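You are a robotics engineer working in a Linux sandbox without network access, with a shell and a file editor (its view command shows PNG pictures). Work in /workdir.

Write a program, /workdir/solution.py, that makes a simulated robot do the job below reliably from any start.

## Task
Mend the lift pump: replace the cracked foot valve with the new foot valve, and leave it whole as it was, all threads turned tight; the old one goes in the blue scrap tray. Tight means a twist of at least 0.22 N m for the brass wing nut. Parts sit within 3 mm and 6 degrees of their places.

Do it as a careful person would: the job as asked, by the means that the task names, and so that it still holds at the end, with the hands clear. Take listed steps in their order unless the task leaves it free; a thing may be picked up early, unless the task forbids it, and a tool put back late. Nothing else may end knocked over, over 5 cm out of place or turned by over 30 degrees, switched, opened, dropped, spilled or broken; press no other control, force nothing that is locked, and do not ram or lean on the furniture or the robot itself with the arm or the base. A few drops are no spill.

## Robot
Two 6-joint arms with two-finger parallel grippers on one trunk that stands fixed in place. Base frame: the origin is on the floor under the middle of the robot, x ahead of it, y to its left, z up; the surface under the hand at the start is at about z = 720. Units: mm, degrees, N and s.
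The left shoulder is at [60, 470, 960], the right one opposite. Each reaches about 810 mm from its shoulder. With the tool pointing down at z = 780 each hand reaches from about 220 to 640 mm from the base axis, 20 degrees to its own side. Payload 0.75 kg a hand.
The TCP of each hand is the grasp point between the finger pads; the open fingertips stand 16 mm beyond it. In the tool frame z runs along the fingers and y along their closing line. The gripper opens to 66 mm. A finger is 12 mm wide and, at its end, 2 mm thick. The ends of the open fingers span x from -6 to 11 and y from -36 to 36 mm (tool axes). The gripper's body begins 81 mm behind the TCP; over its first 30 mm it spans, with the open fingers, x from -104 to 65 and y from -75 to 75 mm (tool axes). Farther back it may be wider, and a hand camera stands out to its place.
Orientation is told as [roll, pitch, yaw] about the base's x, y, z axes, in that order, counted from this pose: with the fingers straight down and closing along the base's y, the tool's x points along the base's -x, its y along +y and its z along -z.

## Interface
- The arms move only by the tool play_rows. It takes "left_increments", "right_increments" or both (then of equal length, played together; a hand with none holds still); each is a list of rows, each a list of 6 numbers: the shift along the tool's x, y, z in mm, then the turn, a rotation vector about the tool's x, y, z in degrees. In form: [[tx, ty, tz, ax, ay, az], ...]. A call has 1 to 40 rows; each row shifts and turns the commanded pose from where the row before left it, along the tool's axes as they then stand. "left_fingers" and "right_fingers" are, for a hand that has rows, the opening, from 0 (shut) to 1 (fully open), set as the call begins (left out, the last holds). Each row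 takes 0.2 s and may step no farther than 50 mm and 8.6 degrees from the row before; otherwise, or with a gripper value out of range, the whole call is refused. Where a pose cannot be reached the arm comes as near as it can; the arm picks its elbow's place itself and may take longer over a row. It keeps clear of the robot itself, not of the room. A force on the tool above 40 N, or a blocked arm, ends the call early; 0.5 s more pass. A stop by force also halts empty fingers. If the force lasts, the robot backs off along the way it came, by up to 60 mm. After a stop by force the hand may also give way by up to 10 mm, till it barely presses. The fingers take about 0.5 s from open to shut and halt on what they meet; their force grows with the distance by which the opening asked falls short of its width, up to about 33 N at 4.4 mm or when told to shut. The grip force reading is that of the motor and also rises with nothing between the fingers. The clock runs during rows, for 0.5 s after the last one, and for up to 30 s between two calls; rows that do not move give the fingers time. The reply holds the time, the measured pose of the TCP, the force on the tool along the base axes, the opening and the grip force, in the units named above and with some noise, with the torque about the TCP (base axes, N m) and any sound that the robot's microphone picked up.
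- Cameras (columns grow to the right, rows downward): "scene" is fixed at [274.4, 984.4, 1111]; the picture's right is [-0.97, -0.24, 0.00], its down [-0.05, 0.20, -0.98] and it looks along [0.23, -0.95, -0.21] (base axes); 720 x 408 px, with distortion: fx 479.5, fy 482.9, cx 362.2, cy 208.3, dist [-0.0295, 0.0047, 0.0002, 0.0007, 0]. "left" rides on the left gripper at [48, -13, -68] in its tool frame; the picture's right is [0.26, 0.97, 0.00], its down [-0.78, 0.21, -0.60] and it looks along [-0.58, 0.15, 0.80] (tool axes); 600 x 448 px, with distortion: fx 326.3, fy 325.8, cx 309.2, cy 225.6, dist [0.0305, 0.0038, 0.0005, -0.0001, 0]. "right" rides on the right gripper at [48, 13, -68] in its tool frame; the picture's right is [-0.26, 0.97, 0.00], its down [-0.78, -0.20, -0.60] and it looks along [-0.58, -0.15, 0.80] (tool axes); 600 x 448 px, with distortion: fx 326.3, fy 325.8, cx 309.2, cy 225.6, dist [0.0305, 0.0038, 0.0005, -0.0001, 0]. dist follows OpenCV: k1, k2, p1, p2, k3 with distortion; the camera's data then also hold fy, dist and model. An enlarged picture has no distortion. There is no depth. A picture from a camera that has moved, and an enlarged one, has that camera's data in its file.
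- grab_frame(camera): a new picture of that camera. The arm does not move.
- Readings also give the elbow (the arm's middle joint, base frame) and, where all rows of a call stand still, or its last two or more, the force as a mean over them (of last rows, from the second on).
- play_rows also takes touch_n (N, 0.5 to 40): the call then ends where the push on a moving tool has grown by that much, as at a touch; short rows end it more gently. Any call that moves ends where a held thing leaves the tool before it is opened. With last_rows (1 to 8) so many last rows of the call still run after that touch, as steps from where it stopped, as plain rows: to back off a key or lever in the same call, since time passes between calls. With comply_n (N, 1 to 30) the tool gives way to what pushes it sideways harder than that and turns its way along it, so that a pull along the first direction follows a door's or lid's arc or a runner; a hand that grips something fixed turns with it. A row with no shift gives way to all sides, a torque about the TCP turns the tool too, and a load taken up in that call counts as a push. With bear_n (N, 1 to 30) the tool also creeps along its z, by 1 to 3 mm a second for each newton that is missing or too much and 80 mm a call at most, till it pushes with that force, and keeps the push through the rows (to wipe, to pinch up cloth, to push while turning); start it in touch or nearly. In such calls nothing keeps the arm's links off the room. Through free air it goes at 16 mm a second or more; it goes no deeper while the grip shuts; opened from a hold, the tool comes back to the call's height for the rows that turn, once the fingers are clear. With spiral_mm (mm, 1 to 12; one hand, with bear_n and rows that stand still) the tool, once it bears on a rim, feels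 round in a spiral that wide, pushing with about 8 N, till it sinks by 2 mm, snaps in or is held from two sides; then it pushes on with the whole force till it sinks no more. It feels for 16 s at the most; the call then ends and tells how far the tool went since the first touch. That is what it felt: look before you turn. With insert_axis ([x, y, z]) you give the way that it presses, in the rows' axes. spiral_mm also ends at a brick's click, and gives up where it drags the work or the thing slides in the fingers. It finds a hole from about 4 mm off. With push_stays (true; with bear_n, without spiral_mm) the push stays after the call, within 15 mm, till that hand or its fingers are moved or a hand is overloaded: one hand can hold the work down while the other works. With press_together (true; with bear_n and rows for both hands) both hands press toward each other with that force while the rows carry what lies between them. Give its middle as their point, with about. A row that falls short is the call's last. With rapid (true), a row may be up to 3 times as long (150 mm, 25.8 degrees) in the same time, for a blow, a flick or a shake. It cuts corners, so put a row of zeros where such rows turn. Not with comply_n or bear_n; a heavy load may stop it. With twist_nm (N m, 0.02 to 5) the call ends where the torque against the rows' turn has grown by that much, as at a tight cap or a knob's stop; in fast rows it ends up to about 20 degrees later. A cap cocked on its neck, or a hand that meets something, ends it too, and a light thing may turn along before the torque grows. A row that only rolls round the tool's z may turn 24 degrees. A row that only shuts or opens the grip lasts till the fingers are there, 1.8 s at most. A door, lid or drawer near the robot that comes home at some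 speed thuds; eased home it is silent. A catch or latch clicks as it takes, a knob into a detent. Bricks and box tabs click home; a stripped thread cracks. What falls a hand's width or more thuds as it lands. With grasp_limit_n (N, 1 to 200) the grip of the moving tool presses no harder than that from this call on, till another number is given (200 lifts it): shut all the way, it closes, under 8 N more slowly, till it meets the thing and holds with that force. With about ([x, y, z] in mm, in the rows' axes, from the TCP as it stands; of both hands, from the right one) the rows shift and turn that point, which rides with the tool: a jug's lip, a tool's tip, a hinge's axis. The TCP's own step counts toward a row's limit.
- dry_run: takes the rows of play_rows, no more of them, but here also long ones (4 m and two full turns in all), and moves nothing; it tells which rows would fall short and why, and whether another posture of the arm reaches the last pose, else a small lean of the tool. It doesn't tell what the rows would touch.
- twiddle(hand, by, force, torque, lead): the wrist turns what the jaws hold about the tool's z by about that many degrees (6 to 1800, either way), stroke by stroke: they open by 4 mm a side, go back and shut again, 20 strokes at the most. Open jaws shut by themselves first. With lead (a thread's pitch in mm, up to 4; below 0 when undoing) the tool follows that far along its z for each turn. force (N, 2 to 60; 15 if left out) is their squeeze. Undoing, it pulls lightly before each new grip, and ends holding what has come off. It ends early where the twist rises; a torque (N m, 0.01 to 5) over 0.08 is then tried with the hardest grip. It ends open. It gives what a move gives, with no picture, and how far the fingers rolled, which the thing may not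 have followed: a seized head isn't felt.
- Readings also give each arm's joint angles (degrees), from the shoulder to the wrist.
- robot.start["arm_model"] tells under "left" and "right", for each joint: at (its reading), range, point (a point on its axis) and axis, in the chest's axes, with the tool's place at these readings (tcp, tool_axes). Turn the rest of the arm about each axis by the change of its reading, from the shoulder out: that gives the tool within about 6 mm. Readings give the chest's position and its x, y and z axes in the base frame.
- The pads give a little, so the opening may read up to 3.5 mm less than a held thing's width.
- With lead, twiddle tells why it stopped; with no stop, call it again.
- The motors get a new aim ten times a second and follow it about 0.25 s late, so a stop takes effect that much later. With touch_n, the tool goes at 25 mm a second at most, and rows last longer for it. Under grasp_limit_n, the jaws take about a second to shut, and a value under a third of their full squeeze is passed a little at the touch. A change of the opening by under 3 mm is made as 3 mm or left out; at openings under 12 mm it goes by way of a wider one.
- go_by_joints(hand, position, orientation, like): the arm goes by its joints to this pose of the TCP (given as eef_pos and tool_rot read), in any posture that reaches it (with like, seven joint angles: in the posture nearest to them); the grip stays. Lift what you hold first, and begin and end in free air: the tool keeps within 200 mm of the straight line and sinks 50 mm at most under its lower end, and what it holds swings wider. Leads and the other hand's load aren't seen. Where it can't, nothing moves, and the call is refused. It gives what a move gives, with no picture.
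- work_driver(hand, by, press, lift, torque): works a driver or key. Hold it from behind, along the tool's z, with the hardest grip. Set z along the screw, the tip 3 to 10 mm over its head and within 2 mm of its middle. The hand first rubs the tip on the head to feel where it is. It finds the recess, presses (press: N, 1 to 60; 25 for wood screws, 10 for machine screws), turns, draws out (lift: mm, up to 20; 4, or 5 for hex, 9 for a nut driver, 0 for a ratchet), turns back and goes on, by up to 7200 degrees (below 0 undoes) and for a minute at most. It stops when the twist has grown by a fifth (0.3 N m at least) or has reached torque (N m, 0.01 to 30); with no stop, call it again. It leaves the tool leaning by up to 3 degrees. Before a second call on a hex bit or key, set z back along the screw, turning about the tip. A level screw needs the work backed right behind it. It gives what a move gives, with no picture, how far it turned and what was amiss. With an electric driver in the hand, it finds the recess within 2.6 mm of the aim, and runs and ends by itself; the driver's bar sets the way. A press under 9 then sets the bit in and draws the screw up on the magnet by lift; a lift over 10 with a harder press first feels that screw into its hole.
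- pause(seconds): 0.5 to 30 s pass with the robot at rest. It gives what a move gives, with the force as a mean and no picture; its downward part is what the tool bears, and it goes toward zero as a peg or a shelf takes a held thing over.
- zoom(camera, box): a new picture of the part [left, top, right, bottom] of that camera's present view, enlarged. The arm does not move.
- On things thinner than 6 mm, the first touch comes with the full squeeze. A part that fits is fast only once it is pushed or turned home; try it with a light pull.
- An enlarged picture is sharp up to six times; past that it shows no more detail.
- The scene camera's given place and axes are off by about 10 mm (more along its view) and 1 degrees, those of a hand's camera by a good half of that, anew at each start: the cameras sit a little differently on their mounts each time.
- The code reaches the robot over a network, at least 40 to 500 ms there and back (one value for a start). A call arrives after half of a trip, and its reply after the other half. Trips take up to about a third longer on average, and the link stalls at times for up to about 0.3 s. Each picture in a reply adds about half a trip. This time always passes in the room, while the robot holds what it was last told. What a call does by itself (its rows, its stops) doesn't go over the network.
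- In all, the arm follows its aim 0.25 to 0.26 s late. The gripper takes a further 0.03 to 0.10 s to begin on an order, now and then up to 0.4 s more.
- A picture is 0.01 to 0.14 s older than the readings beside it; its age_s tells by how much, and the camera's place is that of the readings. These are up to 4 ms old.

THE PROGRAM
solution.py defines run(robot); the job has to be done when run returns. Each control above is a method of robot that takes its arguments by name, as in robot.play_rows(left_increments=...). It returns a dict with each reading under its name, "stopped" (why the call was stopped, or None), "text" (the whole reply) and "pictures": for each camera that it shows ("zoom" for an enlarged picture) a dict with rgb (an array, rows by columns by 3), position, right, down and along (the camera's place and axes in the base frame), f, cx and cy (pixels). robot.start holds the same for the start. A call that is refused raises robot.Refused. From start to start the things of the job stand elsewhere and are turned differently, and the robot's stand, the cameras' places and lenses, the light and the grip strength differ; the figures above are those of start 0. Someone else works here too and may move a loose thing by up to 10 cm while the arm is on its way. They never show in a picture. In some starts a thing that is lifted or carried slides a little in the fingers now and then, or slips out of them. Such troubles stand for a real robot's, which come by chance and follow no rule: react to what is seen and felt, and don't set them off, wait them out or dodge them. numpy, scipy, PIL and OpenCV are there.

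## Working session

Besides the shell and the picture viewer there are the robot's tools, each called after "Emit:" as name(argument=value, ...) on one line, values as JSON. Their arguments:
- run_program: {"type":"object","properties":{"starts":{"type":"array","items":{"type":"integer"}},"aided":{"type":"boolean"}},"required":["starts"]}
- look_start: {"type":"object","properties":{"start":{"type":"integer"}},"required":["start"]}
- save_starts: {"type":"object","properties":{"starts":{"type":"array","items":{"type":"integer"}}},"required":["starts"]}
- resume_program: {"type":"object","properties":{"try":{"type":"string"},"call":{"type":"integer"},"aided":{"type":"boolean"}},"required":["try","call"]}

Start 0 reads:
clock: 0.0
left_eef_pos: [360.3, 371.9, 1142.5]
left_tool_rot: [0.4, 1.1, 0.0]
left_ft_force: [-0.1, -0.5, 0.1]
left_wrist_torque: [0.03, 0.02, 0.01]
left_grip_width: 66.1
left_grasp_force: 0.1
left_joint angles: [18.1, -5.5, 0.0, 80.4, 0.0, 106.3, 18.1]
left_elbow: [89.1, 460.9, 1263.8]
right_eef_pos: [394.1, -470.1, 1033.9]
right_tool_rot: [0.0, 1.1, 0.3]
right_ft_force: [0.5, 0.0, -0.1]
right_wrist_torque: [-0.04, -0.01, -0.02]
right_grip_width: 66.1
right_grasp_force: 0.0
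right_joint angles: [0.0, -3.8, 0.0, 99.5, 0.0, 85.5, -0.4]
right_elbow: [99.9, -469.9, 1263.1]
chest position: [-0.0, 0.1, 960.0]
chest axes: [[1.0, 0.0, 0.0], [0.0, 1.0, 0.0], [0.0, 0.0, 1.0]]
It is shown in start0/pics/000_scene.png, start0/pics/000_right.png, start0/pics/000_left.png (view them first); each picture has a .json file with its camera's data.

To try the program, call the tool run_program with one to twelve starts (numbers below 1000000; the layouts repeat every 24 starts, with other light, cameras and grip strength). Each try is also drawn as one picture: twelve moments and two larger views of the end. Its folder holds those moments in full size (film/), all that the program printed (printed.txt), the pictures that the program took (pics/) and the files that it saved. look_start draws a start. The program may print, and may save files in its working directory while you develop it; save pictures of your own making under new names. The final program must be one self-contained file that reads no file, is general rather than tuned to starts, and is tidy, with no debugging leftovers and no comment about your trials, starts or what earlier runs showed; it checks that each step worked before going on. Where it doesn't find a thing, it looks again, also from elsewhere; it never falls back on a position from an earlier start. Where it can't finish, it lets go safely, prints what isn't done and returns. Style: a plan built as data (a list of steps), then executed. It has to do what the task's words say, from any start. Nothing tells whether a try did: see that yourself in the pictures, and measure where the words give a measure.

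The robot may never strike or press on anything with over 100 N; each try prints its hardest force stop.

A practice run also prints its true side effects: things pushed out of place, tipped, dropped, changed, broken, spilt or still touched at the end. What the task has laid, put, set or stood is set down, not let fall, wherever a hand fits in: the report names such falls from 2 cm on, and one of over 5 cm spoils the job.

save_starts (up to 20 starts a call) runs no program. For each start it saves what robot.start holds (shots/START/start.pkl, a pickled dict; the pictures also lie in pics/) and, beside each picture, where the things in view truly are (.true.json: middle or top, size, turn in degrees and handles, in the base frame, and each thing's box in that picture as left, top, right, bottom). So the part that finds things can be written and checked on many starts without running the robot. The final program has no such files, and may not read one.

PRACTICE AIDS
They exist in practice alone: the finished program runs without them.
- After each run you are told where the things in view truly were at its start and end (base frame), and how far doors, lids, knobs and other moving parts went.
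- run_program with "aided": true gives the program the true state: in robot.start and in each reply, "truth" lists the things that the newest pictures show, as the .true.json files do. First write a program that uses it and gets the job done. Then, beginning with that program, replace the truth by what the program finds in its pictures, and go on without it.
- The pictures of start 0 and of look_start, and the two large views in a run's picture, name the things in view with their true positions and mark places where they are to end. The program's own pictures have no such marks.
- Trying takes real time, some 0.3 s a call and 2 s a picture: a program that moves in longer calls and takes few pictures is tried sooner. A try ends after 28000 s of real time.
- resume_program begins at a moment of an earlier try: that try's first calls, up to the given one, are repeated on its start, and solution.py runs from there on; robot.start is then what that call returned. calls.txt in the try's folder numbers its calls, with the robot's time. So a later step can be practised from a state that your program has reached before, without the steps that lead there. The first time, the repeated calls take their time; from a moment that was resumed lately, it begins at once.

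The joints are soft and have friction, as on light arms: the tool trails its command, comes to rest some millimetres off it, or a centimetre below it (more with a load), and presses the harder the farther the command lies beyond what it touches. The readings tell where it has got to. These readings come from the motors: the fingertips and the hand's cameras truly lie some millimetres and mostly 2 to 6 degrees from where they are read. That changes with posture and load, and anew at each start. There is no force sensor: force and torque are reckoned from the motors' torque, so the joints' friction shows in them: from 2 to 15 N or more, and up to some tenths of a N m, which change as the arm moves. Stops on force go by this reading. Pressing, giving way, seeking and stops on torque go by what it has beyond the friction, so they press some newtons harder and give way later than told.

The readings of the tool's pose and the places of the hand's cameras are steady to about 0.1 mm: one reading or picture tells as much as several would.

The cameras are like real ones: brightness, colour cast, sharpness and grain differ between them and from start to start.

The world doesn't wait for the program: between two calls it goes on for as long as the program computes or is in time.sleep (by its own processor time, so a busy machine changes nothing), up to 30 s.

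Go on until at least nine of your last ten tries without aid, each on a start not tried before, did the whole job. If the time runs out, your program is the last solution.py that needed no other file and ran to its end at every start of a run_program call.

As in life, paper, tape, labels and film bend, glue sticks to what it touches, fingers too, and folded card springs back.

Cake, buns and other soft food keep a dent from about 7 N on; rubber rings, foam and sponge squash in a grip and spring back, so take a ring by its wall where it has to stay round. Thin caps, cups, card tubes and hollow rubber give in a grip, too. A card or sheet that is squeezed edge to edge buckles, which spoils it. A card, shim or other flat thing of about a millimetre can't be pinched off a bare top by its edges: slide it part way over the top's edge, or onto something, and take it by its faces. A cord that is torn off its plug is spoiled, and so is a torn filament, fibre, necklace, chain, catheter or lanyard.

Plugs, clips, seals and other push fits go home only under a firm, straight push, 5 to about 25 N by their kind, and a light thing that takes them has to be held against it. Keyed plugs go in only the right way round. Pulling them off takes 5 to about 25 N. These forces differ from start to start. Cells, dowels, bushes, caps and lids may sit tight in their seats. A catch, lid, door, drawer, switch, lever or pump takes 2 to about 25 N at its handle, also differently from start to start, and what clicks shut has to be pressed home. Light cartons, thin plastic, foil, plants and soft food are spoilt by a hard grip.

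```bash
cd /workdir; ls -laR . | head -50; cat start0/pics/*.json; nproc; free -g
```

```text
.:
total 16
drwxr-xr-x  4 agent agent 4096 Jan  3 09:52 .
drwxr-xr-x 22 root  root  4096 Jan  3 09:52 ..
drwxr-xr-x  2 agent agent 4096 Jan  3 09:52 pics
drwxr-xr-x  3 agent agent 4096 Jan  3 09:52 start0

./pics:
total 8
drwxr-xr-x 2 agent agent 4096 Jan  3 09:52 .
drwxr-xr-x 4 agent agent 4096 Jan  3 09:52 ..

./start0:
total 12
drwxr-xr-x 3 agent agent 4096 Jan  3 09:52 .
drwxr-xr-x 4 agent agent 4096 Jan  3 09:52 ..
drwxr-xr-x 2 agent agent 4096 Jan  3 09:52 pics

./start0/pics:
total 1208
drwxr-xr-x 2 agent agent   4096 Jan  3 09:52 .
drwxr-xr-x 3 agent agent   4096 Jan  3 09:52 ..
-rw-r--r-- 1 agent agent    272 Jan  1  1970 000_left.json
-rw-r--r-- 1 agent agent 350293 Jan  1  1970 000_left.png
-rw-r--r-- 1 agent agent    276 Jan  1  1970 000_right.json
-rw-r--r-- 1 agent agent 366282 Jan  1  1970 000_right.png
-rw-r--r-- 1 agent agent    273 Jan  1  1970 000_scene.json
-rw-r--r-- 1 agent agent 494187 Jan  1  1970 000_scene.png
{"position": [314.9, 358.1, 1210.8], "right": [-0.257, 0.9663, 0.011], "down": [0.7859, 0.2023, 0.5842], "along": [0.5623, 0.1587, -0.8116], "f": 326.3, "cx": 309.2, "cy": 225.6, "fy": 325.8, "dist": [0.0305, 0.0038, 0.0005, -0.0001, 0], "model": "radial", "age_s": 0.028}{"position": [348.9, -457.2, 1101.9], "right": [0.2492, 0.9684, -0.0053], "down": [0.787, -0.1993, 0.5839], "along": [0.5644, -0.1497, -0.8118], "f": 326.3, "cx": 309.2, "cy": 225.6, "fy": 325.8, "dist": [0.0305, 0.0038, 0.0005, -0.0001, 0], "model": "radial", "age_s": 0.047}{"position": [274.4, 984.4, 1111.0], "right": [-0.9717, -0.2363, 0.0], "down": [-0.0485, 0.1994, -0.9787], "along": [0.2313, -0.951, -0.2052], "f": 479.5, "cx": 362.2, "cy": 208.3, "fy": 482.9, "dist": [-0.0295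, 0.0047, 0.0002, 0.0007, 0], "model": "radial", "age_s": 0.03}2
               total        used        free      shared  buff/cache   available
Mem:               3           0           3           0           0           3
Swap:              0           0           0
```

View /workdir/start0/pics/000_scene.png

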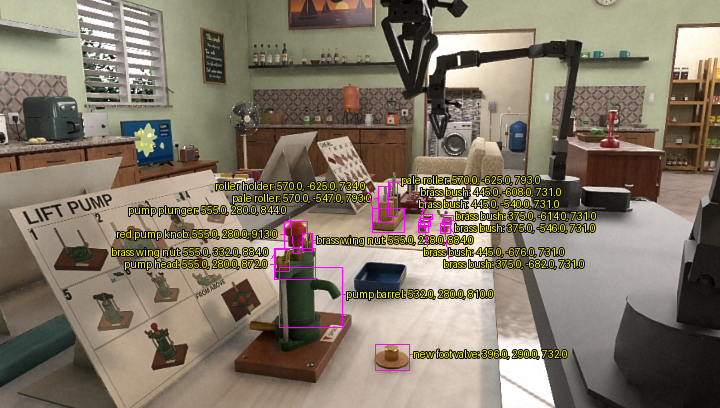

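View /workdir/start0/pics/000_right.png

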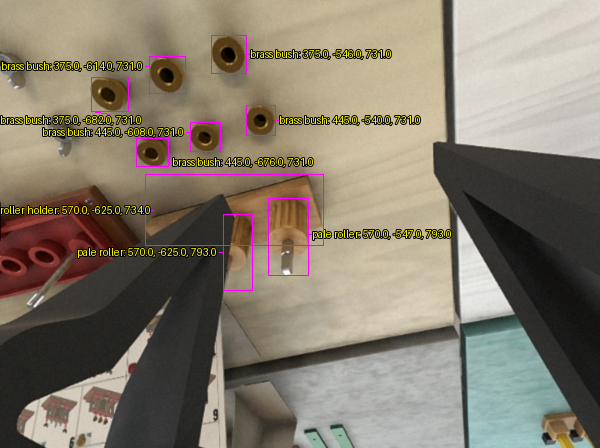

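View /workdir/start0/pics/000_left.png

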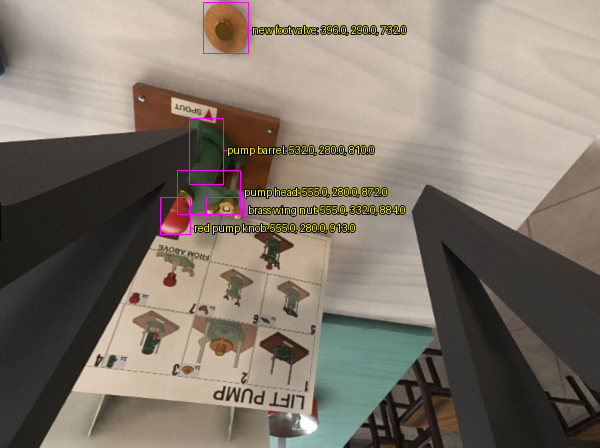

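Emit:
save_starts(starts=[0,1,2,3,4,5,6,7,8,9,10,11,12,13,14,15,16,17,18,19])

```text
shots/0: start.pkl, pics/000_scene.true.json, pics/000_right.true.json, pics/000_left.true.json
shots/1: start.pkl, pics/000_scene.true.json, pics/000_right.true.json, pics/000_left.true.json
shots/2: start.pkl, pics/000_scene.true.json, pics/000_right.true.json, pics/000_left.true.json
shots/3: start.pkl, pics/000_scene.true.json, pics/000_right.true.json, pics/000_left.true.json
shots/4: start.pkl, pics/000_scene.true.json, pics/000_right.true.json, pics/000_left.true.json
shots/5: start.pkl, pics/000_scene.true.json, pics/000_right.true.json, pics/000_left.true.json
shots/6: start.pkl, pics/000_scene.true.json, pics/000_right.true.json, pics/000_left.true.json
shots/7: start.pkl, pics/000_scene.true.json, pics/000_right.true.json, pics/000_left.true.json
shots/8: start.pkl, pics/000_scene.true.json, pics/000_right.true.json, pics/000_left.true.json
shots/9: start.pkl, pics/000_scene.true.json, pics/000_right.true.json, pics/000_left.true.json
shots/10: start.pkl, pics/000_scene.true.json, pics/000_right.true.json, pics/000_left.true.json
shots/11: start.pkl, pics/000_scene.true.json, pics/000_right.true.json, pics/000_left.true.json
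shots/12: start.pkl, pics/000_scene.true.json, pics/000_right.true.json, pics/000_left.true.json
shots/13: start.pkl, pics/000_scene.true.json, pics/000_right.true.json, pics/000_left.true.json
shots/14: start.pkl, pics/000_scene.true.json, pics/000_right.true.json, pics/000_left.true.json
shots/15: start.pkl, pics/000_scene.true.json, pics/000_right.true.json, pics/000_left.true.json
shots/16: start.pkl, pics/000_scene.true.json, pics/000_right.true.json, pics/000_left.true.json
shots/17: start.pkl, pics/000_scene.true.json, pics/000_right.true.json, pics/000_left.true.json
shots/18: start.pkl, pics/000_scene.true.json, pics/000_right.true.json, pics/000_left.true.json
shots/19: start.pkl, pics/000_scene.true.json, pics/000_right.true.json, pics/000_left.true.json
```

Emit:
look_start(start=1)

```text
clock: 0.0
left_eef_pos: [312.1, 424.9, 1112.6]
left_tool_rot: [0.3, 0.9, 0.0]
left_ft_force: [0.9, 0.2, -0.8]
left_wrist_torque: [0.02, 0.01, 0.03]
left_grip_width: 65.9
left_grasp_force: 0.1
left_joint angles: [10.3, -18.1, 0.0, 98.7, -0.1, 100.3, 10.2]
left_elbow: [24.1, 476.1, 1264.0]
right_eef_pos: [394.2, -471.1, 1034.2]
right_tool_rot: [-0.1, 1.1, 0.2]
right_ft_force: [0.7, 0.6, -1.2]
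right_wrist_torque: [0.01, -0.04, 0.0]
right_grip_width: 65.9
right_grasp_force: 0.1
right_joint angles: [-0.1, -3.8, 0.0, 99.4, -0.1, 85.5, -0.3]
right_elbow: [99.9, -470.1, 1263.0]
chest position: [0.0, 0.1, 960.0]
chest axes: [[1.0, 0.0, 0.0], [0.0, 1.0, 0.0], [0.0, 0.0, 1.0]]
pictures: runs/002_start1/pics/000_scene.png, runs/002_start1/pics/000_right.png, runs/002_start1/pics/000_left.png
```

Emit:
save_starts(starts=[20,21,22,23,24,25,26,27,28,29,30,31,32,33,34,35,36,37,38,39])

```text
shots/20: start.pkl, pics/000_scene.true.json, pics/000_right.true.json, pics/000_left.true.json
shots/21: start.pkl, pics/000_scene.true.json, pics/000_right.true.json, pics/000_left.true.json
shots/22: start.pkl, pics/000_scene.true.json, pics/000_right.true.json, pics/000_left.true.json
shots/23: start.pkl, pics/000_scene.true.json, pics/000_right.true.json, pics/000_left.true.json
shots/24: start.pkl, pics/000_scene.true.json, pics/000_right.true.json, pics/000_left.true.json
shots/25: start.pkl, pics/000_scene.true.json, pics/000_right.true.json, pics/000_left.true.json
shots/26: start.pkl, pics/000_scene.true.json, pics/000_right.true.json, pics/000_left.true.json
shots/27: start.pkl, pics/000_scene.true.json, pics/000_right.true.json, pics/000_left.true.json
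shots/28: start.pkl, pics/000_scene.true.json, pics/000_right.true.json, pics/000_left.true.json
shots/29: start.pkl, pics/000_scene.true.json, pics/000_right.true.json, pics/000_left.true.json
shots/30: start.pkl, pics/000_scene.true.json, pics/000_right.true.json, pics/000_left.true.json
shots/31: start.pkl, pics/000_scene.true.json, pics/000_right.true.json, pics/000_left.true.json
shots/32: start.pkl, pics/000_scene.true.json, pics/000_right.true.json, pics/000_left.true.json
shots/33: start.pkl, pics/000_scene.true.json, pics/000_right.true.json, pics/000_left.true.json
shots/34: start.pkl, pics/000_scene.true.json, pics/000_right.true.json, pics/000_left.true.json
shots/35: start.pkl, pics/000_scene.true.json, pics/000_right.true.json, pics/000_left.true.json
shots/36: start.pkl, pics/000_scene.true.json, pics/000_right.true.json, pics/000_left.true.json
shots/37: start.pkl, pics/000_scene.true.json, pics/000_right.true.json, pics/000_left.true.json
shots/38: start.pkl, pics/000_scene.true.json, pics/000_right.true.json, pics/000_left.true.json
shots/39: start.pkl, pics/000_scene.true.json, pics/000_right.true.json, pics/000_left.true.json
```

```bash
cd /workdir; cat shots/0/pics/000_scene.true.json; echo; cat shots/0/pics/000_left.true.json; ls shots/0 shots/0/pics; python -c "
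import pickle
d=pickle.load(open('shots/0/start.pkl','rb'))
for k,v in d.items():
    if k=='pictures':
        for c,p in v.items(): print(c,{kk:(vv if kk!='rgb' else vv.shape) for kk,vv in p.items()})
    else: print(k,v)
"; python -V; pip list 2>/dev/null
```

```text
{"time_s": 0.0, "things": [{"name": "new foot valve", "centre": [396.0, 290.0, 732.0], "size": [54.0, 54.0, 23.0], "yaw": -60.0, "tilt": 0, "foot_top_z": [720.0, 743.0], "box": [375, 344, 409, 370]}, {"name": "pump barrel", "centre": [532.0, 280.0, 810.0], "size": [56.0, 103.0, 100.0], "yaw": -90.0, "tilt": 0, "foot_top_z": [760.0, 860.0], "box": [279, 267, 342, 327]}, {"name": "pump plunger", "centre": [555.0, 280.0, 844.0], "size": [45.0, 45.0, 131.0], "yaw": -90.0, "tilt": 0, "foot_top_z": [779.0, 910.0], "box": [293, 247, 299, 253]}, {"name": "pump head", "centre": [555.0, 280.0, 872.0], "size": [130.0, 58.0, 24.0], "yaw": -90.0, "tilt": 0, "foot_top_z": [860.0, 884.0], "box": [274, 248, 315, 279]}, {"name": "brass wing nut", "centre": [555.0, 332.0, 884.0], "size": [44.0, 19.0, 25.0], "yaw": -90.0, "tilt": 0, "foot_top_z": [872.0, 897.0], "box": [275, 249, 289, 271]}, {"name": "brass wing nut", "centre": [555.0, 228.0, 884.0], "size": [44.0, 19.0, 25.0], "yaw": -90.0, "tilt": 0, "foot_top_z": [872.0, 897.0], "box": [302, 233, 312, 251]}, {"name": "red pump knob", "centre": [555.0, 280.0, 913.0], "size": [36.0, 36.0, 37.0], "yaw": -90.0, "tilt": 0, "foot_top_z": [894.0, 931.0], "box": [284, 221, 307, 248]}, {"name": "brass bush", "centre": [375.0, -546.0, 731.0], "size": [32.0, 32.0, 23.0], "yaw": -90.0, "tilt": 0, "foot_top_z": [720.0, 743.0], "box": [440, 223, 450, 233]}, {"name": "brass bush", "centre": [445.0, -540.0, 731.0], "size": [32.0, 32.0, 23.0], "yaw": -90.0, "tilt": 0, "foot_top_z": [720.0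, 743.0], "box": [418, 222, 428, 232]}, {"name": "pale roller", "centre": [570.0, -547.0, 793.0], "size": [48.0, 48.0, 132.0], "yaw": -90.0, "tilt": 0, "foot_top_z": [727.0, 859.0], "box": [378, 186, 393, 222]}, {"name": "brass bush", "centre": [375.0, -614.0, 731.0], "size": [32.0, 32.0, 23.0], "yaw": -90.0, "tilt": 0, "foot_top_z": [720.0, 743.0], "box": [442, 219, 451, 224]}, {"name": "brass bush", "centre": [445.0, -608.0, 731.0], "size": [32.0, 32.0, 23.0], "yaw": -90.0, "tilt": 0, "foot_top_z": [720.0, 743.0], "box": [420, 218, 430, 226]}, {"name": "pale roller", "centre": [570.0, -625.0, 793.0], "size": [48.0, 48.0, 132.0], "yaw": -90.0, "tilt": 0, "foot_top_z": [727.0, 859.0], "box": [388, 182, 397, 216]}, {"name": "brass bush", "centre": [445.0, -676.0, 731.0], "size": [32.0, 32.0, 23.0], "yaw": -90.0, "tilt": 0, "foot_top_z": [720.0, 743.0], "box": [423, 214, 432, 219]}, {"name": "brass bush", "centre": [375.0, -682.0, 731.0], "size": [32.0, 32.0, 23.0], "yaw": -90.0, "tilt": 0, "foot_top_z": [720.0, 743.0], "box": [443, 215, 453, 220]}, {"name": "roller holder", "centre": [570.0, -625.0, 734.0], "size": [230.0, 70.0, 28.0], "yaw": -90.0, "tilt": 0, "foot_top_z": [720.0, 748.0], "box": [372, 208, 404, 232]}]}
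{"time_s": 0.0, "things": [{"name": "new foot valve", "centre": [396.0, 290.0, 732.0], "size": [54.0, 54.0, 23.0], "yaw": -60.0, "tilt": 0, "foot_top_z": [720.0, 743.0], "box": [203, 2, 248, 53]}, {"name": "pump barrel", "centre": [532.0, 280.0, 810.0], "size": [56.0, 103.0, 100.0], "yaw": -90.0, "tilt": 0, "foot_top_z": [760.0, 860.0], "box": [189, 118, 223, 184]}, {"name": "pump plunger", "centre": [555.0, 280.0, 844.0], "size": [45.0, 45.0, 131.0], "yaw": -90.0, "tilt": 0, "foot_top_z": [779.0, 910.0]}, {"name": "pump head", "centre": [555.0, 280.0, 872.0], "size": [130.0, 58.0, 24.0], "yaw": -90.0, "tilt": 0, "foot_top_z": [860.0, 884.0], "box": [177, 170, 240, 214]}, {"name": "brass wing nut", "centre": [555.0, 332.0, 884.0], "size": [44.0, 19.0, 25.0], "yaw": -90.0, "tilt": 0, "foot_top_z": [872.0, 897.0], "box": [206, 197, 244, 219]}, {"name": "brass wing nut", "centre": [555.0, 228.0, 884.0], "size": [44.0, 19.0, 25.0], "yaw": -90.0, "tilt": 0, "foot_top_z": [872.0, 897.0]}, {"name": "red pump knob", "centre": [555.0, 280.0, 913.0], "size": [36.0, 36.0, 37.0], "yaw": -90.0, "tilt": 0, "foot_top_z": [894.0, 931.0], "box": [160, 197, 190, 234]}, {"name": "brass bush", "centre": [375.0, -546.0, 731.0], "size": [32.0, 32.0, 23.0], "yaw": -90.0, "tilt": 0, "foot_top_z": [720.0, 743.0]}, {"name": "brass bush", "centre": [445.0, -540.0, 731.0], "size": [32.0, 32.0, 23.0], "yaw": -90.0, "tilt": 0, "foot_top_z": [720.0, 743.0]}, {"name": "pale roller", "centre": [570.0, -547.0, 793.0], "size": [48.0, 48.0, 132.0], "yaw": -90.0, "tilt": 0, "foot_top_z": [727.0, 859.0]}, {"name": "brass bush", "centre": [375.0, -614.0, 731.0], "size": [32.0, 32.0, 23.0], "yaw": -90.0, "tilt": 0, "foot_top_z": [720.0, 743.0]}, {"name": "brass bush", "centre": [445.0, -608.0, 731.0], "size":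 [32.0, 32.0, 23.0], "yaw": -90.0, "tilt": 0, "foot_top_z": [720.0, 743.0]}, {"name": "pale roller", "centre": [570.0, -625.0, 793.0], "size": [48.0, 48.0, 132.0], "yaw": -90.0, "tilt": 0, "foot_top_z": [727.0, 859.0]}, {"name": "brass bush", "centre": [445.0, -676.0, 731.0], "size": [32.0, 32.0, 23.0], "yaw": -90.0, "tilt": 0, "foot_top_z": [720.0, 743.0]}, {"name": "brass bush", "centre": [375.0, -682.0, 731.0], "size": [32.0, 32.0, 23.0], "yaw": -90.0, "tilt": 0, "foot_top_z": [720.0, 743.0]}, {"name": "roller holder", "centre": [570.0, -625.0, 734.0], "size": [230.0, 70.0, 28.0], "yaw": -90.0, "tilt": 0, "foot_top_z": [720.0, 748.0]}]}shots/0:
pics
start.pkl

shots/0/pics:
000_left.json
000_left.png
000_left.true.json
000_right.json
000_right.png
000_right.true.json
000_scene.json
000_scene.png
000_scene.true.json
stopped None
text clock: 0.0
left_eef_pos: [360.3, 371.9, 1142.5]
left_tool_rot: [0.4, 1.1, 0.0]
left_ft_force: [-0.1, -0.5, 0.1]
left_wrist_torque: [0.03, 0.02, 0.01]
left_grip_width: 66.1
left_grasp_force: 0.1
left_joint angles: [18.1, -5.5, 0.0, 80.4, 0.0, 106.3, 18.1]
left_elbow: [89.1, 460.9, 1263.8]
right_eef_pos: [394.1, -470.1, 1033.9]
right_tool_rot: [0.0, 1.1, 0.3]
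right_ft_force: [0.5, 0.0, -0.1]
right_wrist_torque: [-0.04, -0.01, -0.02]
right_grip_width: 66.1
right_grasp_force: 0.0
right_joint angles: [0.0, -3.8, 0.0, 99.5, 0.0, 85.5, -0.4]
right_elbow: [99.9, -469.9, 1263.1]
chest position: [-0.0, 0.1, 960.0]
chest axes: [[1.0, 0.0, 0.0], [0.0, 1.0, 0.0], [0.0, 0.0, 1.0]]
clock 0.0
left_eef_pos [360.3, 371.9, 1142.5]
left_tool_rot [0.4, 1.1, 0.0]
left_ft_force [-0.1, -0.5, 0.1]
left_wrist_torque [0.03, 0.02, 0.01]
left_grip_width 66.1
left_grasp_force 0.1
left_joint angles [18.1, -5.5, 0.0, 80.4, 0.0, 106.3, 18.1]
left_elbow [89.1, 460.9, 1263.8]
right_eef_pos [394.1, -470.1, 1033.9]
right_tool_rot [0.0, 1.1, 0.3]
right_ft_force [0.5, 0.0, -0.1]
right_wrist_torque [-0.04, -0.01, -0.02]
right_grip_width 66.1
right_grasp_force 0.0
right_joint angles [0.0, -3.8, 0.0, 99.5, 0.0, 85.5, -0.4]
right_elbow [99.9, -469.9, 1263.1]
chest position [-0.0, 0.1, 960.0]
chest axes [[1.0, 0.0, 0.0], [0.0, 1.0, 0.0], [0.0, 0.0, 1.0]]
scene {'position': array([ 274.4,  984.4, 1111. ]), 'right': array([-0.9717, -0.2363,  0.    ]), 'down': array([-0.0485,  0.1994, -0.9787]), 'along': array([ 0.2313, -0.951 , -0.2052]), 'f': 479.5, 'cx': 362.2, 'cy': 208.3, 'fy': 482.9, 'dist': array([-0.0295,  0.0047,  0.0002,  0.0007,  0.    ]), 'model': 'radial', 'age_s': 0.03, 'rgb': (408, 720, 3)}
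right {'position': array([ 348.9, -457.2, 1101.9]), 'right': array([ 0.2492,  0.9684, -0.0053]), 'down': array([ 0.787 , -0.1993,  0.5839]), 'along': array([ 0.5644, -0.1497, -0.8118]), 'f': 326.3, 'cx': 309.2, 'cy': 225.6, 'fy': 325.8, 'dist': array([ 0.0305,  0.0038,  0.0005, -0.0001,  0.    ]), 'model': 'radial', 'age_s': 0.047, 'rgb': (448, 600, 3)}
left {'position': array([ 314.9,  358.1, 1210.8]), 'right': array([-0.257 ,  0.9663,  0.011 ]), 'down': array([0.7859, 0.2023, 0.5842]), 'along': array([ 0.5623,  0.1587, -0.8116]), 'f': 326.3, 'cx': 309.2, 'cy': 225.6, 'fy': 325.8, 'dist': array([ 0.0305,  0.0038,  0.0005, -0.0001,  0.    ]), 'model': 'radial', 'age_s': 0.028, 'rgb': (448, 600, 3)}
arm_model {'left': {'at': [18.1, -5.51, 0.01, 80.44, -0.01, 106.31, 18.07], 'range': [[-175.0, 175.0], [-104.0, 70.0], [0.0, 0.0], [2.0, 178.0], [-175.0, 175.0], [-105.0, 126.0], [-175.0, 175.0]], 'point': [[60.0, 470.0, -48.0], [60.0, 470.0, 0.0], [60.0, 470.0, 0.0], [89.0, 460.5, 304.3], [272.5, 400.5, 356.3], [364.3, 370.5, 382.3], [362.2, 371.3, 277.6]], 'axis': [[0.0, 0.0, -1.0], [0.3107, 0.9505, 0.0], [0.0, 0.0, 0.0], [0.3107, 0.9505, 0.0], [-0.9178, 0.3, -0.2599], [0.3106, 0.9505, 0.0002], [0.0206, -0.007, 0.9998]], 'slides': [False, False, False, False, False, False, False], 'tcp': [360.3, 371.9, 182.6], 'tool_axes': [[-0.9998, -0.0005, 0.0198], [-0.0003, 1.0, 0.007], [-0.0199, 0.007, -0.9998]]}, 'right': {'at': [0.02, -3.79, 0.0, 99.45, -0.03, 85.47, -0.37], 'range': [[-175.0, 175.0], [-104.0, 70.0], [0.0, 0.0], [2.0, 178.0], [-175.0, 175.0], [-105.0, 126.0], [-175.0, 175.0]], 'point': [[60.0, -470.0, -48.1], [60.0, -470.0, 0.0], [60.0, -470.0, 0.0], [99.6, -470.0, 303.3], [298.6, -469.9, 283.6], [398.1, -469.9, 273.7], [396.1, -469.9, 169.0]], 'axis': [[0.0, 0.0, 1.0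], [-0.0004, 1.0, 0.0], [0.0, 0.0, 0.0], [-0.0004, 1.0, 0.0], [0.9951, 0.0004, -0.0986], [-0.0005, 1.0, -0.0006], [-0.0196, -0.0006, -0.9998]], 'slides': [False, False, False, False, False, False, False], 'tcp': [394.3, -470.0, 74.0], 'tool_axes': [[-0.9998, -0.0061, 0.0189], [-0.0061, 1.0, -0.0005], [-0.0189, -0.0006, -0.9998]]}}
Python 3.13.15
```

View /workdir/runs/002_start1/pics/000_scene.png

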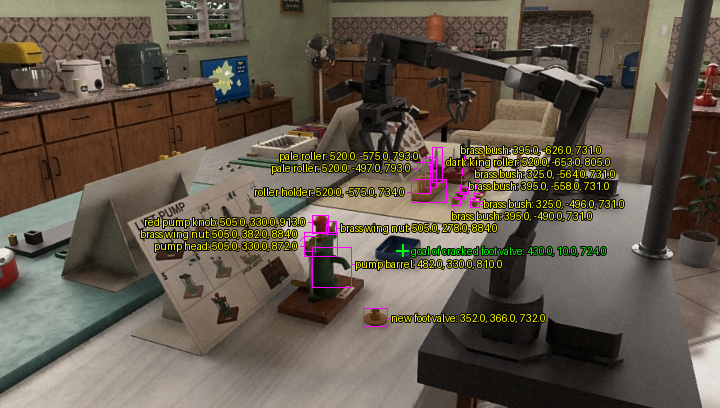

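```bash
cd /workdir; cat > tab.py <<'E'
import json,pickle,numpy as np
for s in range(40):
    d=pickle.load(open(f'shots/{s}/start.pkl','rb'))
    th={}
    for c in ['scene','left','right']:
        for t in json.load(open(f'shots/{s}/pics/000_{c}.true.json'))['things']:
            th.setdefault(t['name'],set()).add((tuple(t['centre']),t['yaw']))
    print(s,'L',d['left_eef_pos'],'R',d['right_eef_pos'],'cam',d['pictures']['scene']['position'],d['pictures']['scene']['f'],d['pictures']['left']['f'],d['chest position'])
    print('   ',{k:sorted(v) for k,v in th.items() if any(w in k for w in ['valve','head','wing','tray'])})
E
python tab.py; python -c "
import numpy,scipy,cv2,PIL;print(numpy.__version__,scipy.__version__,cv2.__version__,PIL.__version__)"; python -c "import matplotlib"; python -c "import torch"; python -c "import sklearn"; which gcc g++
```

```text
0 L [360.3, 371.9, 1142.5] R [394.1, -470.1, 1033.9] cam [ 274.4  984.4 1111. ] 479.5 326.3 [-0.0, 0.1, 960.0]
    {'new foot valve': [((396.0, 290.0, 732.0), -60.0)], 'pump head': [((555.0, 280.0, 872.0), -90.0)], 'brass wing nut': [((555.0, 228.0, 884.0), -90.0), ((555.0, 332.0, 884.0), -90.0)]}
2.3.5 1.16.1 4.12.0 12.3.0Traceback (most recent call last):
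  File "/workdir/tab.py", line 7, in <module>
    th.setdefault(t['name'],set()).add((tuple(t['centre']),t['yaw']))
                                              ~^^^^^^^^^^
KeyError: 'centre'
Traceback (most recent call last):
  File "<string>", line 1, in <module>
    import matplotlib
ModuleNotFoundError: No module named 'matplotlib'
Traceback (most recent call last):
  File "<string>", line 1, in <module>
    import torch
ModuleNotFoundError: No module named 'torch'
Traceback (most recent call last):
  File "<string>", line 1, in <module>
    import sklearn
ModuleNotFoundError: No module named 'sklearn'
which: no gcc in (/usr/local/sbin:/usr/local/bin:/usr/sbin:/usr/bin:/sbin:/bin)
which: no g++ in (/usr/local/sbin:/usr/local/bin:/usr/sbin:/usr/bin:/sbin:/bin)
```

```bash
cd /workdir; cat > tab.py <<'E'
import json,pickle,numpy as np
for s in range(40):
    d=pickle.load(open(f'shots/{s}/start.pkl','rb'))
    th={}
    for c in ['scene','left','right']:
        for t in json.load(open(f'shots/{s}/pics/000_{c}.true.json'))['things']:
            if 'centre' not in t:
                if s==1: print(t)
                th.setdefault(t['name'],set()).add(tuple(next(v for k,v in t.items() if isinstance(v,list))))
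                continue
            th.setdefault(t['name'],set()).add((tuple(t['centre']),t['yaw']))
    print(s,'L',d['left_eef_pos'],'R',d['right_eef_pos'],'cam',d['pictures']['scene']['position'],d['pictures']['scene']['f'],d['pictures']['left']['f'])
    print('   ',{k[:12]:sorted(v) for k,v in th.items() if any(w in k for w in ['valve','head','tray'])})
E
python tab.py
```

```text
0 L [360.3, 371.9, 1142.5] R [394.1, -470.1, 1033.9] cam [ 274.4  984.4 1111. ] 479.5 326.3
    {'new foot val': [((396.0, 290.0, 732.0), -60.0)], 'pump head': [((555.0, 280.0, 872.0), -90.0)]}
{'name': 'blue scrap tray', 'top': [430.0, 10.0, 724.0], 'size': [116.0, 86.0], 'yaw': -90.0}
{'name': 'blue scrap tray', 'top': [430.0, 10.0, 724.0], 'size': [116.0, 86.0], 'yaw': -90.0}
{'name': 'blue scrap tray', 'top': [430.0, 10.0, 724.0], 'size': [116.0, 86.0], 'yaw': -90.0}
1 L [312.1, 424.9, 1112.6] R [394.2, -471.1, 1034.2] cam [ -36.4 1334.5 1354.4] 535.1 326.3
    {'new foot val': [((352.0, 366.0, 732.0), 127.0)], 'pump head': [((505.0, 330.0, 872.0), -90.0)], 'blue scrap t': [(430.0, 10.0, 724.0)]}
2 L [292.9, 299.7, 1144.4] R [286.5, -17.0, 1046.8] cam [ 164.1  952.5 1263.1] 535.1 326.3Traceback (most recent call last):
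  File "/workdir/tab.py", line 13, in <module>
    print('   ',{k[:12]:sorted(v) for k,v in th.items() if any(w in k for w in ['valve','head','tray'])})
                        ~~~~~~^^^
TypeError: '<' not supported between instances of 'float' and 'tuple'
```

```bash
cd /workdir; sed -i 's/sorted(v)/list(v)/' tab.py; python tab.py; cat shots/2/pics/000_scene.true.json
```

```text
0 L [360.3, 371.9, 1142.5] R [394.1, -470.1, 1033.9] cam [ 274.4  984.4 1111. ] 479.5 326.3
    {'new foot val': [((396.0, 290.0, 732.0), -60.0)], 'pump head': [((555.0, 280.0, 872.0), -90.0)]}
{'name': 'blue scrap tray', 'top': [430.0, 10.0, 724.0], 'size': [116.0, 86.0], 'yaw': -90.0}
{'name': 'blue scrap tray', 'top': [430.0, 10.0, 724.0], 'size': [116.0, 86.0], 'yaw': -90.0}
{'name': 'blue scrap tray', 'top': [430.0, 10.0, 724.0], 'size': [116.0, 86.0], 'yaw': -90.0}
1 L [312.1, 424.9, 1112.6] R [394.2, -471.1, 1034.2] cam [ -36.4 1334.5 1354.4] 535.1 326.3
    {'new foot val': [((352.0, 366.0, 732.0), 127.0)], 'pump head': [((505.0, 330.0, 872.0), -90.0)], 'blue scrap t': [(430.0, 10.0, 724.0)]}
2 L [292.9, 299.7, 1144.4] R [286.5, -17.0, 1046.8] cam [ 164.1  952.5 1263.1] 535.1 326.3
    {'new foot val': [((391.0, 263.0, 732.0), 102.0)], 'pump head': [((555.0, 280.0, 872.0), -90.0)], 'blue scrap t': [((480.0, -40.0, 734.0), -90.0), (480.0, -40.0, 724.0)]}
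3 L [330.0, 474.8, 1108.7] R [287.1, 3.4, 1046.9] cam [   7.5  985.1 1082.3] 535.1 326.3
    {'new foot val': [((333.0, 363.0, 732.0), 94.0)], 'pump head': [((455.0, 280.0, 872.0), -90.0)], 'blue scrap t': [(380.0, -40.0, 724.0), ((380.0, -40.0, 734.0), -90.0)]}
4 L [308.6, 365.4, 1150.3] R [287.1, 5.6, 1046.8] cam [ 154.4  822.7 1542.1] 535.1 326.3
    {'new foot val': [((381.0, 291.0, 732.0), -120.0)], 'pump head': [((555.0, 280.0, 872.0), -90.0)], 'blue scrap t': [((480.0, -40.0, 734.0), -90.0), (480.0, -40.0, 724.0)]}
5 L [279.2, 312.1, 1164.1] R [394.7, -469.4, 1034.1] cam [ 186.  1223.9 1319.4] 535.1 326.3
    {'new foot val': [((348.0, 363.0, 732.0), -8.0)], 'pump head': [((505.0, 330.0, 872.0), -90.0)], 'blue scrap t': [(430.0, 10.0, 724.0)]}
6 L [242.6, 376.6, 1115.5] R [394.1, -469.1, 1033.7] cam [ 195.1 1305.3 1317.1] 535.1 326.3
    {'new foot val': [((339.0, 378.0, 732.0), 66.0)], 'pump head': [((505.0, 330.0, 872.0), -90.0)], 'blue scrap t': [(430.0, 10.0, 724.0)]}
7 L [288.4, 11.2, 1047.0] R [320.7, -268.5, 1108.4] cam [ 769.   716.6 1089.3] 535.1 326.3
    {'new foot val': [((416.0, -46.0, 732.0), 129.0)], 'pump head': [((555.0, -159.0, 872.0), -135.0)], 'blue scrap t': [(276.0, -332.0, 724.0), ((276.0, -332.0, 734.0), -135.0)]}
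8 L [349.8, 382.4, 1103.1] R [394.2, -471.0, 1033.9] cam [ -21.6 1368.4 1234.8] 535.1 326.3
    {'new foot val': [((297.0, 396.0, 732.0), -133.0)], 'pump head': [((555.0, 280.0, 872.0), -90.0)]}
9 L [301.1, 338.9, 1132.8] R [394.3, -470.9, 1034.1] cam [-164.1 1342.7 1213.9] 535.1 326.3
    {'new foot val': [((301.0, 359.0, 732.0), -111.0)], 'pump head': [((455.0, 330.0, 872.0), -90.0)], 'blue scrap t': [(380.0, 10.0, 724.0)]}
10 L [314.8, 391.3, 1129.8] R [394.4, -469.3, 1033.6] cam [  79.2  922.3 1144. ] 422.3 326.3
    {'new foot val': [((262.0, 393.0, 732.0), 23.0)], 'pump head': [((505.0, 330.0, 872.0), -90.0)], 'blue scrap t': [(430.0, 10.0, 724.0)]}
11 L [340.3, 451.6, 1129.6] R [394.4, -469.8, 1034.2] cam [ 131.   907.9 1164.6] 459.0 326.3
    {'new foot val': [((363.0, 324.0, 732.0), 148.0)], 'pump head': [((505.0, 330.0, 872.0), -90.0)], 'blue scrap t': [(430.0, 10.0, 724.0)]}
12 L [262.7, 326.4, 1159.6] R [287.1, -8.6, 1047.2] cam [ 224.   892.4 1080.6] 459.0 326.3
    {'new foot val': [((426.0, 270.0, 732.0), -95.0)], 'pump head': [((555.0, 280.0, 872.0), -90.0)], 'blue scrap t': [((480.0, -40.0, 734.0), -90.0), (480.0, -40.0, 724.0)]}
13 L [325.6, 449.8, 1160.9] R [394.1, -470.2, 1033.5] cam [ -41.7 1750.7 1505. ] 535.1 326.3
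    {'new foot val': [((328.0, 413.0, 732.0), 40.0)], 'pump head': [((455.0, 330.0, 872.0), -90.0)], 'blue scrap t': [(380.0, 10.0, 724.0)]}
14 L [362.5, 381.4, 1072.3] R [287.2, 6.9, 1047.0] cam [  90.5  887.3 1186.3] 535.1 326.3
    {'new foot val': [((335.0, 260.0, 732.0), 5.0)], 'pump head': [((455.0, 280.0, 872.0), -90.0)], 'blue scrap t': [(380.0, -40.0, 724.0), ((380.0, -40.0, 734.0), -90.0)]}
15 L [351.8, 436.8, 1091.0] R [286.8, -11.5, 1046.5] cam [ 285.9 -475.4 1476.3] 410.3 326.3
    {'new foot val': [((353.0, 268.0, 732.0), 154.0)], 'pump head': [((555.0, 280.0, 872.0), -90.0)], 'blue scrap t': [((480.0, -40.0, 734.0), -90.0), (480.0, -40.0, 724.0)]}
16 L [280.6, 423.2, 1132.2] R [394.1, -470.2, 1033.5] cam [ 218.4  923.3 1198.5] 397.9 326.3
    {'new foot val': [((351.0, 443.0, 732.0), 23.0)], 'pump head': [((455.0, 280.0, 872.0), -90.0)], 'blue scrap t': [(380.0, -40.0, 724.0)]}
17 L [353.8, 393.5, 1085.1] R [287.1, -3.8, 1046.6] cam [ 201.7  951.9 1113.2] 501.9 326.3
    {'new foot val': [((399.0, 271.0, 732.0), -156.0)], 'pump head': [((555.0, 280.0, 872.0), -90.0)], 'blue scrap t': [((480.0, -40.0, 734.0), -90.0), (480.0, -40.0, 724.0)]}
18 L [351.1, 444.0, 1074.3] R [287.0, 4.2, 1046.7] cam [  72.7 -766.4 1514.9] 535.1 326.3
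    {'new foot val': [((433.0, 305.0, 732.0), -167.0)], 'pump head': [((555.0, 280.0, 872.0), -90.0)], 'blue scrap t': [((480.0, -40.0, 734.0), -90.0), (480.0, -40.0, 724.0)]}
19 L [326.3, 445.6, 1089.2] R [394.8, -470.5, 1034.0] cam [ 8.0000e-01 -6.7180e+02  1.6054e+03] 477.1 326.3
    {'new foot val': [((303.0, 319.0, 732.0), -178.0)], 'pump head': [((455.0, 330.0, 872.0), -90.0)], 'blue scrap t': [(380.0, 10.0, 724.0)]}
20 L [264.0, 375.6, 1114.5] R [394.1, -469.4, 1033.7] cam [  -2.3  998.2 1675.5] 535.1 326.3
    {'new foot val': [((303.0, 236.0, 732.0), 156.0)], 'pump head': [((455.0, 280.0, 872.0), -90.0)], 'blue scrap t': [(380.0, -40.0, 724.0)]}
21 L [429.6, 403.7, 1049.7] R [287.2, -9.1, 1046.8] cam [ 200.8  917.8 1132.4] 444.7 326.3
    {'new foot val': [((389.0, 350.0, 732.0), 29.0)], 'pump head': [((555.0, 280.0, 872.0), -90.0)], 'blue scrap t': [((480.0, -40.0, 734.0), -90.0), (480.0, -40.0, 724.0)]}
22 L [382.2, 395.2, 1073.4] R [394.5, -470.3, 1033.7] cam [ -48.4 -761.7 1930.8] 535.1 326.3
    {'new foot val': [((370.0, 385.0, 732.0), 99.0)], 'pump head': [((555.0, 280.0, 872.0), -90.0)], 'blue scrap t': [(480.0, -40.0, 724.0)]}
23 L [336.3, 344.9, 1115.4] R [287.3, -0.0, 1047.1] cam [  34.6 1241.  1285. ] 535.1 326.3
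    {'new foot val': [((351.0, 274.0, 732.0), 95.0)], 'pump head': [((555.0, 280.0, 872.0), -90.0)], 'blue scrap t': [((480.0, -40.0, 734.0), -90.0), (480.0, -40.0, 724.0)]}
24 L [283.6, 368.5, 1158.8] R [287.1, -12.3, 1047.2] cam [ 193.2 1370.8 1139. ] 535.1 326.3
    {'new foot val': [((396.0, 290.0, 732.0), -60.0)], 'pump head': [((555.0, 280.0, 872.0), -90.0)], 'blue scrap t': [((480.0, -40.0, 734.0), -90.0), (480.0, -40.0, 724.0)]}
25 L [309.9, 434.6, 1140.1] R [394.3, -471.1, 1034.1] cam [-110.1 1288.2 1416.7] 535.1 326.3
    {'new foot val': [((352.0, 366.0, 732.0), 127.0)], 'pump head': [((505.0, 330.0, 872.0), -90.0)], 'blue scrap t': [(430.0, 10.0, 724.0)]}
26 L [276.7, 315.1, 1161.1] R [394.1, -469.5, 1033.8] cam [-113.7 1618.6 1343.8] 535.1 326.3
    {'new foot val': [((391.0, 263.0, 732.0), 102.0)], 'pump head': [((555.0, 280.0, 872.0), -90.0)], 'blue scrap t': [(480.0, -40.0, 724.0)]}
27 L [310.0, 393.8, 1175.4] R [287.5, 7.0, 1047.4] cam [-162.6 1284.7 1156.3] 535.1 326.3
    {'new foot val': [((333.0, 363.0, 732.0), 94.0)], 'pump head': [((455.0, 280.0, 872.0), -90.0)], 'blue scrap t': [(380.0, -40.0, 724.0), ((380.0, -40.0, 734.0), -90.0)]}
28 L [344.4, 469.0, 1173.0] R [286.8, -13.5, 1046.7] cam [ 253.4  791.4 1605.5] 535.1 326.3
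    {'new foot val': [((381.0, 291.0, 732.0), -120.0)], 'pump head': [((555.0, 280.0, 872.0), -90.0)], 'blue scrap t': [((480.0, -40.0, 734.0), -90.0), (480.0, -40.0, 724.0)]}
29 L [282.1, 309.6, 1162.3] R [394.8, -469.3, 1034.0] cam [ -20.4 -604.5 1608.1] 459.7 326.3
    {'new foot val': [((348.0, 363.0, 732.0), -8.0)], 'pump head': [((505.0, 330.0, 872.0), -90.0)], 'blue scrap t': [(430.0, 10.0, 724.0)]}
30 L [267.7, 386.1, 1163.2] R [394.4, -469.3, 1033.5] cam [  94.4 1260.1 1406.3] 535.1 326.3
    {'new foot val': [((339.0, 378.0, 732.0), 66.0)], 'pump head': [((505.0, 330.0, 872.0), -90.0)], 'blue scrap t': [(430.0, 10.0, 724.0)]}
31 L [284.9, 48.5, 1079.0] R [296.4, -295.8, 1143.8] cam [ 710.3  731.3 1137.9] 535.1 326.3
    {'new foot val': [((416.0, -46.0, 732.0), 129.0)], 'pump head': [((555.0, -159.0, 872.0), -135.0)], 'blue scrap t': [(276.0, -332.0, 724.0), ((276.0, -332.0, 734.0), -135.0)]}
32 L [271.2, 391.6, 1073.1] R [286.9, -5.0, 1046.9] cam [-127.4 1322.7 1373.3] 535.1 326.3
    {'new foot val': [((297.0, 396.0, 732.0), -133.0)], 'pump head': [((555.0, 280.0, 872.0), -90.0)], 'blue scrap t': [((480.0, -40.0, 734.0), -90.0), (480.0, -40.0, 724.0)]}
33 L [254.8, 386.2, 1151.0] R [394.4, -470.5, 1034.3] cam [-266.1 1665.7 1504.5] 535.1 326.3
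    {'new foot val': [((301.0, 359.0, 732.0), -111.0)], 'pump head': [((455.0, 330.0, 872.0), -90.0)], 'blue scrap t': [(380.0, 10.0, 724.0)]}
34 L [284.1, 398.6, 1083.2] R [394.2, -469.1, 1033.6] cam [ -36.6 -522.9 1734.3] 535.1 326.3
    {'new foot val': [((262.0, 393.0, 732.0), 23.0)], 'pump head': [((505.0, 330.0, 872.0), -90.0)], 'blue scrap t': [(430.0, 10.0, 724.0)]}
35 L [294.8, 359.4, 1133.1] R [286.8, 0.5, 1047.3] cam [ 127.6 1313.8 1235.9] 535.1 326.3
    {'new foot val': [((363.0, 324.0, 732.0), 148.0)], 'pump head': [((505.0, 330.0, 872.0), -90.0)], 'blue scrap t': [(430.0, 10.0, 724.0), ((430.0, 10.0, 734.0), -90.0)]}
36 L [308.4, 407.2, 1081.7] R [287.2, 7.2, 1045.4] cam [-135.4 1093.6 1264.5] 535.1 326.3
    {'new foot val': [((426.0, 270.0, 732.0), -95.0)], 'pump head': [((555.0, 280.0, 872.0), -90.0)], 'blue scrap t': [((480.0, -40.0, 734.0), -90.0), (480.0, -40.0, 724.0)]}
37 L [249.1, 376.2, 1177.6] R [394.1, -470.2, 1033.5] cam [-106.5 1291.5 1501.8] 535.1 326.3
    {'new foot val': [((328.0, 413.0, 732.0), 40.0)], 'pump head': [((455.0, 330.0, 872.0), -90.0)], 'blue scrap t': [(380.0, 10.0, 724.0)]}
38 L [332.2, 372.6, 1086.9] R [394.3, -470.9, 1034.1] cam [  48.5 -698.8 1578.8] 473.0 326.3
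    {'new foot val': [((335.0, 260.0, 732.0), 5.0)], 'pump head': [((455.0, 280.0, 872.0), -90.0)]}
39 L [264.8, 324.9, 1170.6] R [393.9, -470.2, 1033.5] cam [ -29.3 -667.8 1552.7] 509.0 326.3
    {'new foot val': [((353.0, 268.0, 732.0), 154.0)], 'pump head': [((555.0, 280.0, 872.0), -90.0)], 'blue scrap t': [(480.0, -40.0, 724.0)]}
{"time_s": 0.0, "things": [{"name": "new foot valve", "centre": [391.0, 263.0, 732.0], "size": [54.0, 54.0, 23.0], "yaw": 102.0, "tilt": 0, "foot_top_z": [720.0, 743.0], "box": [381, 338, 414, 363]}, {"name": "pump barrel", "centre": [532.0, 280.0, 810.0], "size": [56.0, 103.0, 100.0], "yaw": -90.0, "tilt": 0, "foot_top_z": [760.0, 860.0], "box": [287, 266, 342, 323]}, {"name": "pump plunger", "centre": [555.0, 280.0, 844.0], "size": [45.0, 45.0, 131.0], "yaw": -90.0, "tilt": 0, "foot_top_z": [779.0, 910.0], "box": [296, 248, 303, 253]}, {"name": "pump head", "centre": [555.0, 280.0, 872.0], "size": [130.0, 58.0, 24.0], "yaw": -90.0, "tilt": 0, "foot_top_z": [860.0, 884.0], "box": [275, 242, 322, 283]}, {"name": "brass wing nut", "centre": [555.0, 332.0, 884.0], "size": [44.0, 19.0, 25.0], "yaw": -90.0, "tilt": 0, "foot_top_z": [872.0, 897.0], "box": [274, 253, 291, 275]}, {"name": "brass wing nut", "centre": [555.0, 228.0, 884.0], "size": [44.0, 19.0, 25.0], "yaw": -90.0, "tilt": 0, "foot_top_z": [872.0, 897.0], "box": [307, 227, 321, 248]}, {"name": "red pump knob", "centre": [555.0, 280.0, 913.0], "size": [36.0, 36.0, 37.0], "yaw": -90.0, "tilt": 0, "foot_top_z": [894.0, 931.0], "box": [287, 222, 309, 248]}, {"name": "blue scrap tray", "top": [480.0, -40.0, 724.0], "size": [116.0, 86.0], "yaw": -90.0}, {"name": "blue scrap tray", "centre": [480.0, -40.0, 734.0], "size": [130.0, 100.0, 28.0], "yaw": -90.0, "tilt": 0, "foot_top_z": [720.0,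 748.0], "box": [373, 238, 432, 279]}]}
```

```bash
cd /workdir; cat > mont.py <<'E'
import sys,cv2,numpy as np
def mont(files,out,cols=3,w=None):
    ims=[cv2.imread(f) if isinstance(f,str) else f for f in files]
    if w: ims=[cv2.resize(i,(w,int(i.shape[0]*w/i.shape[1])),interpolation=cv2.INTER_AREA if i.shape[1]>w else cv2.INTER_CUBIC) for i in ims]
    H=max(i.shape[0] for i in ims);W=max(i.shape[1] for i in ims)
    rows=(len(ims)+cols-1)//cols
    M=np.zeros((rows*H,cols*W,3),np.uint8)
    for k,i in enumerate(ims):
        M[k//cols*H:k//cols*H+i.shape[0],k%cols*W:k%cols*W+i.shape[1]]=i
        if isinstance(files[k],str): cv2.putText(M,'/'.join(files[k].split('/')[-3::2])[-34:],(k%cols*W+3,k//cols*H+14),0,0.45,(0,255,255),1)
    cv2.imwrite(out,M)
if __name__=='__main__':
    mont(sys.argv[4:],sys.argv[1],int(sys.argv[2]),int(sys.argv[3]) or None)
E
mkdir -p v; python mont.py v/a.png 3 600 shots/{7,31,15,18,20,22,4,13,10}/pics/000_scene.png; python mont.py v/b.png 4 450 shots/{7,31}/pics/000_{left,right}.png shots/{1,2,3,4,8,10,16,21}/pics/000_left.png
```

```text
(no output)
```

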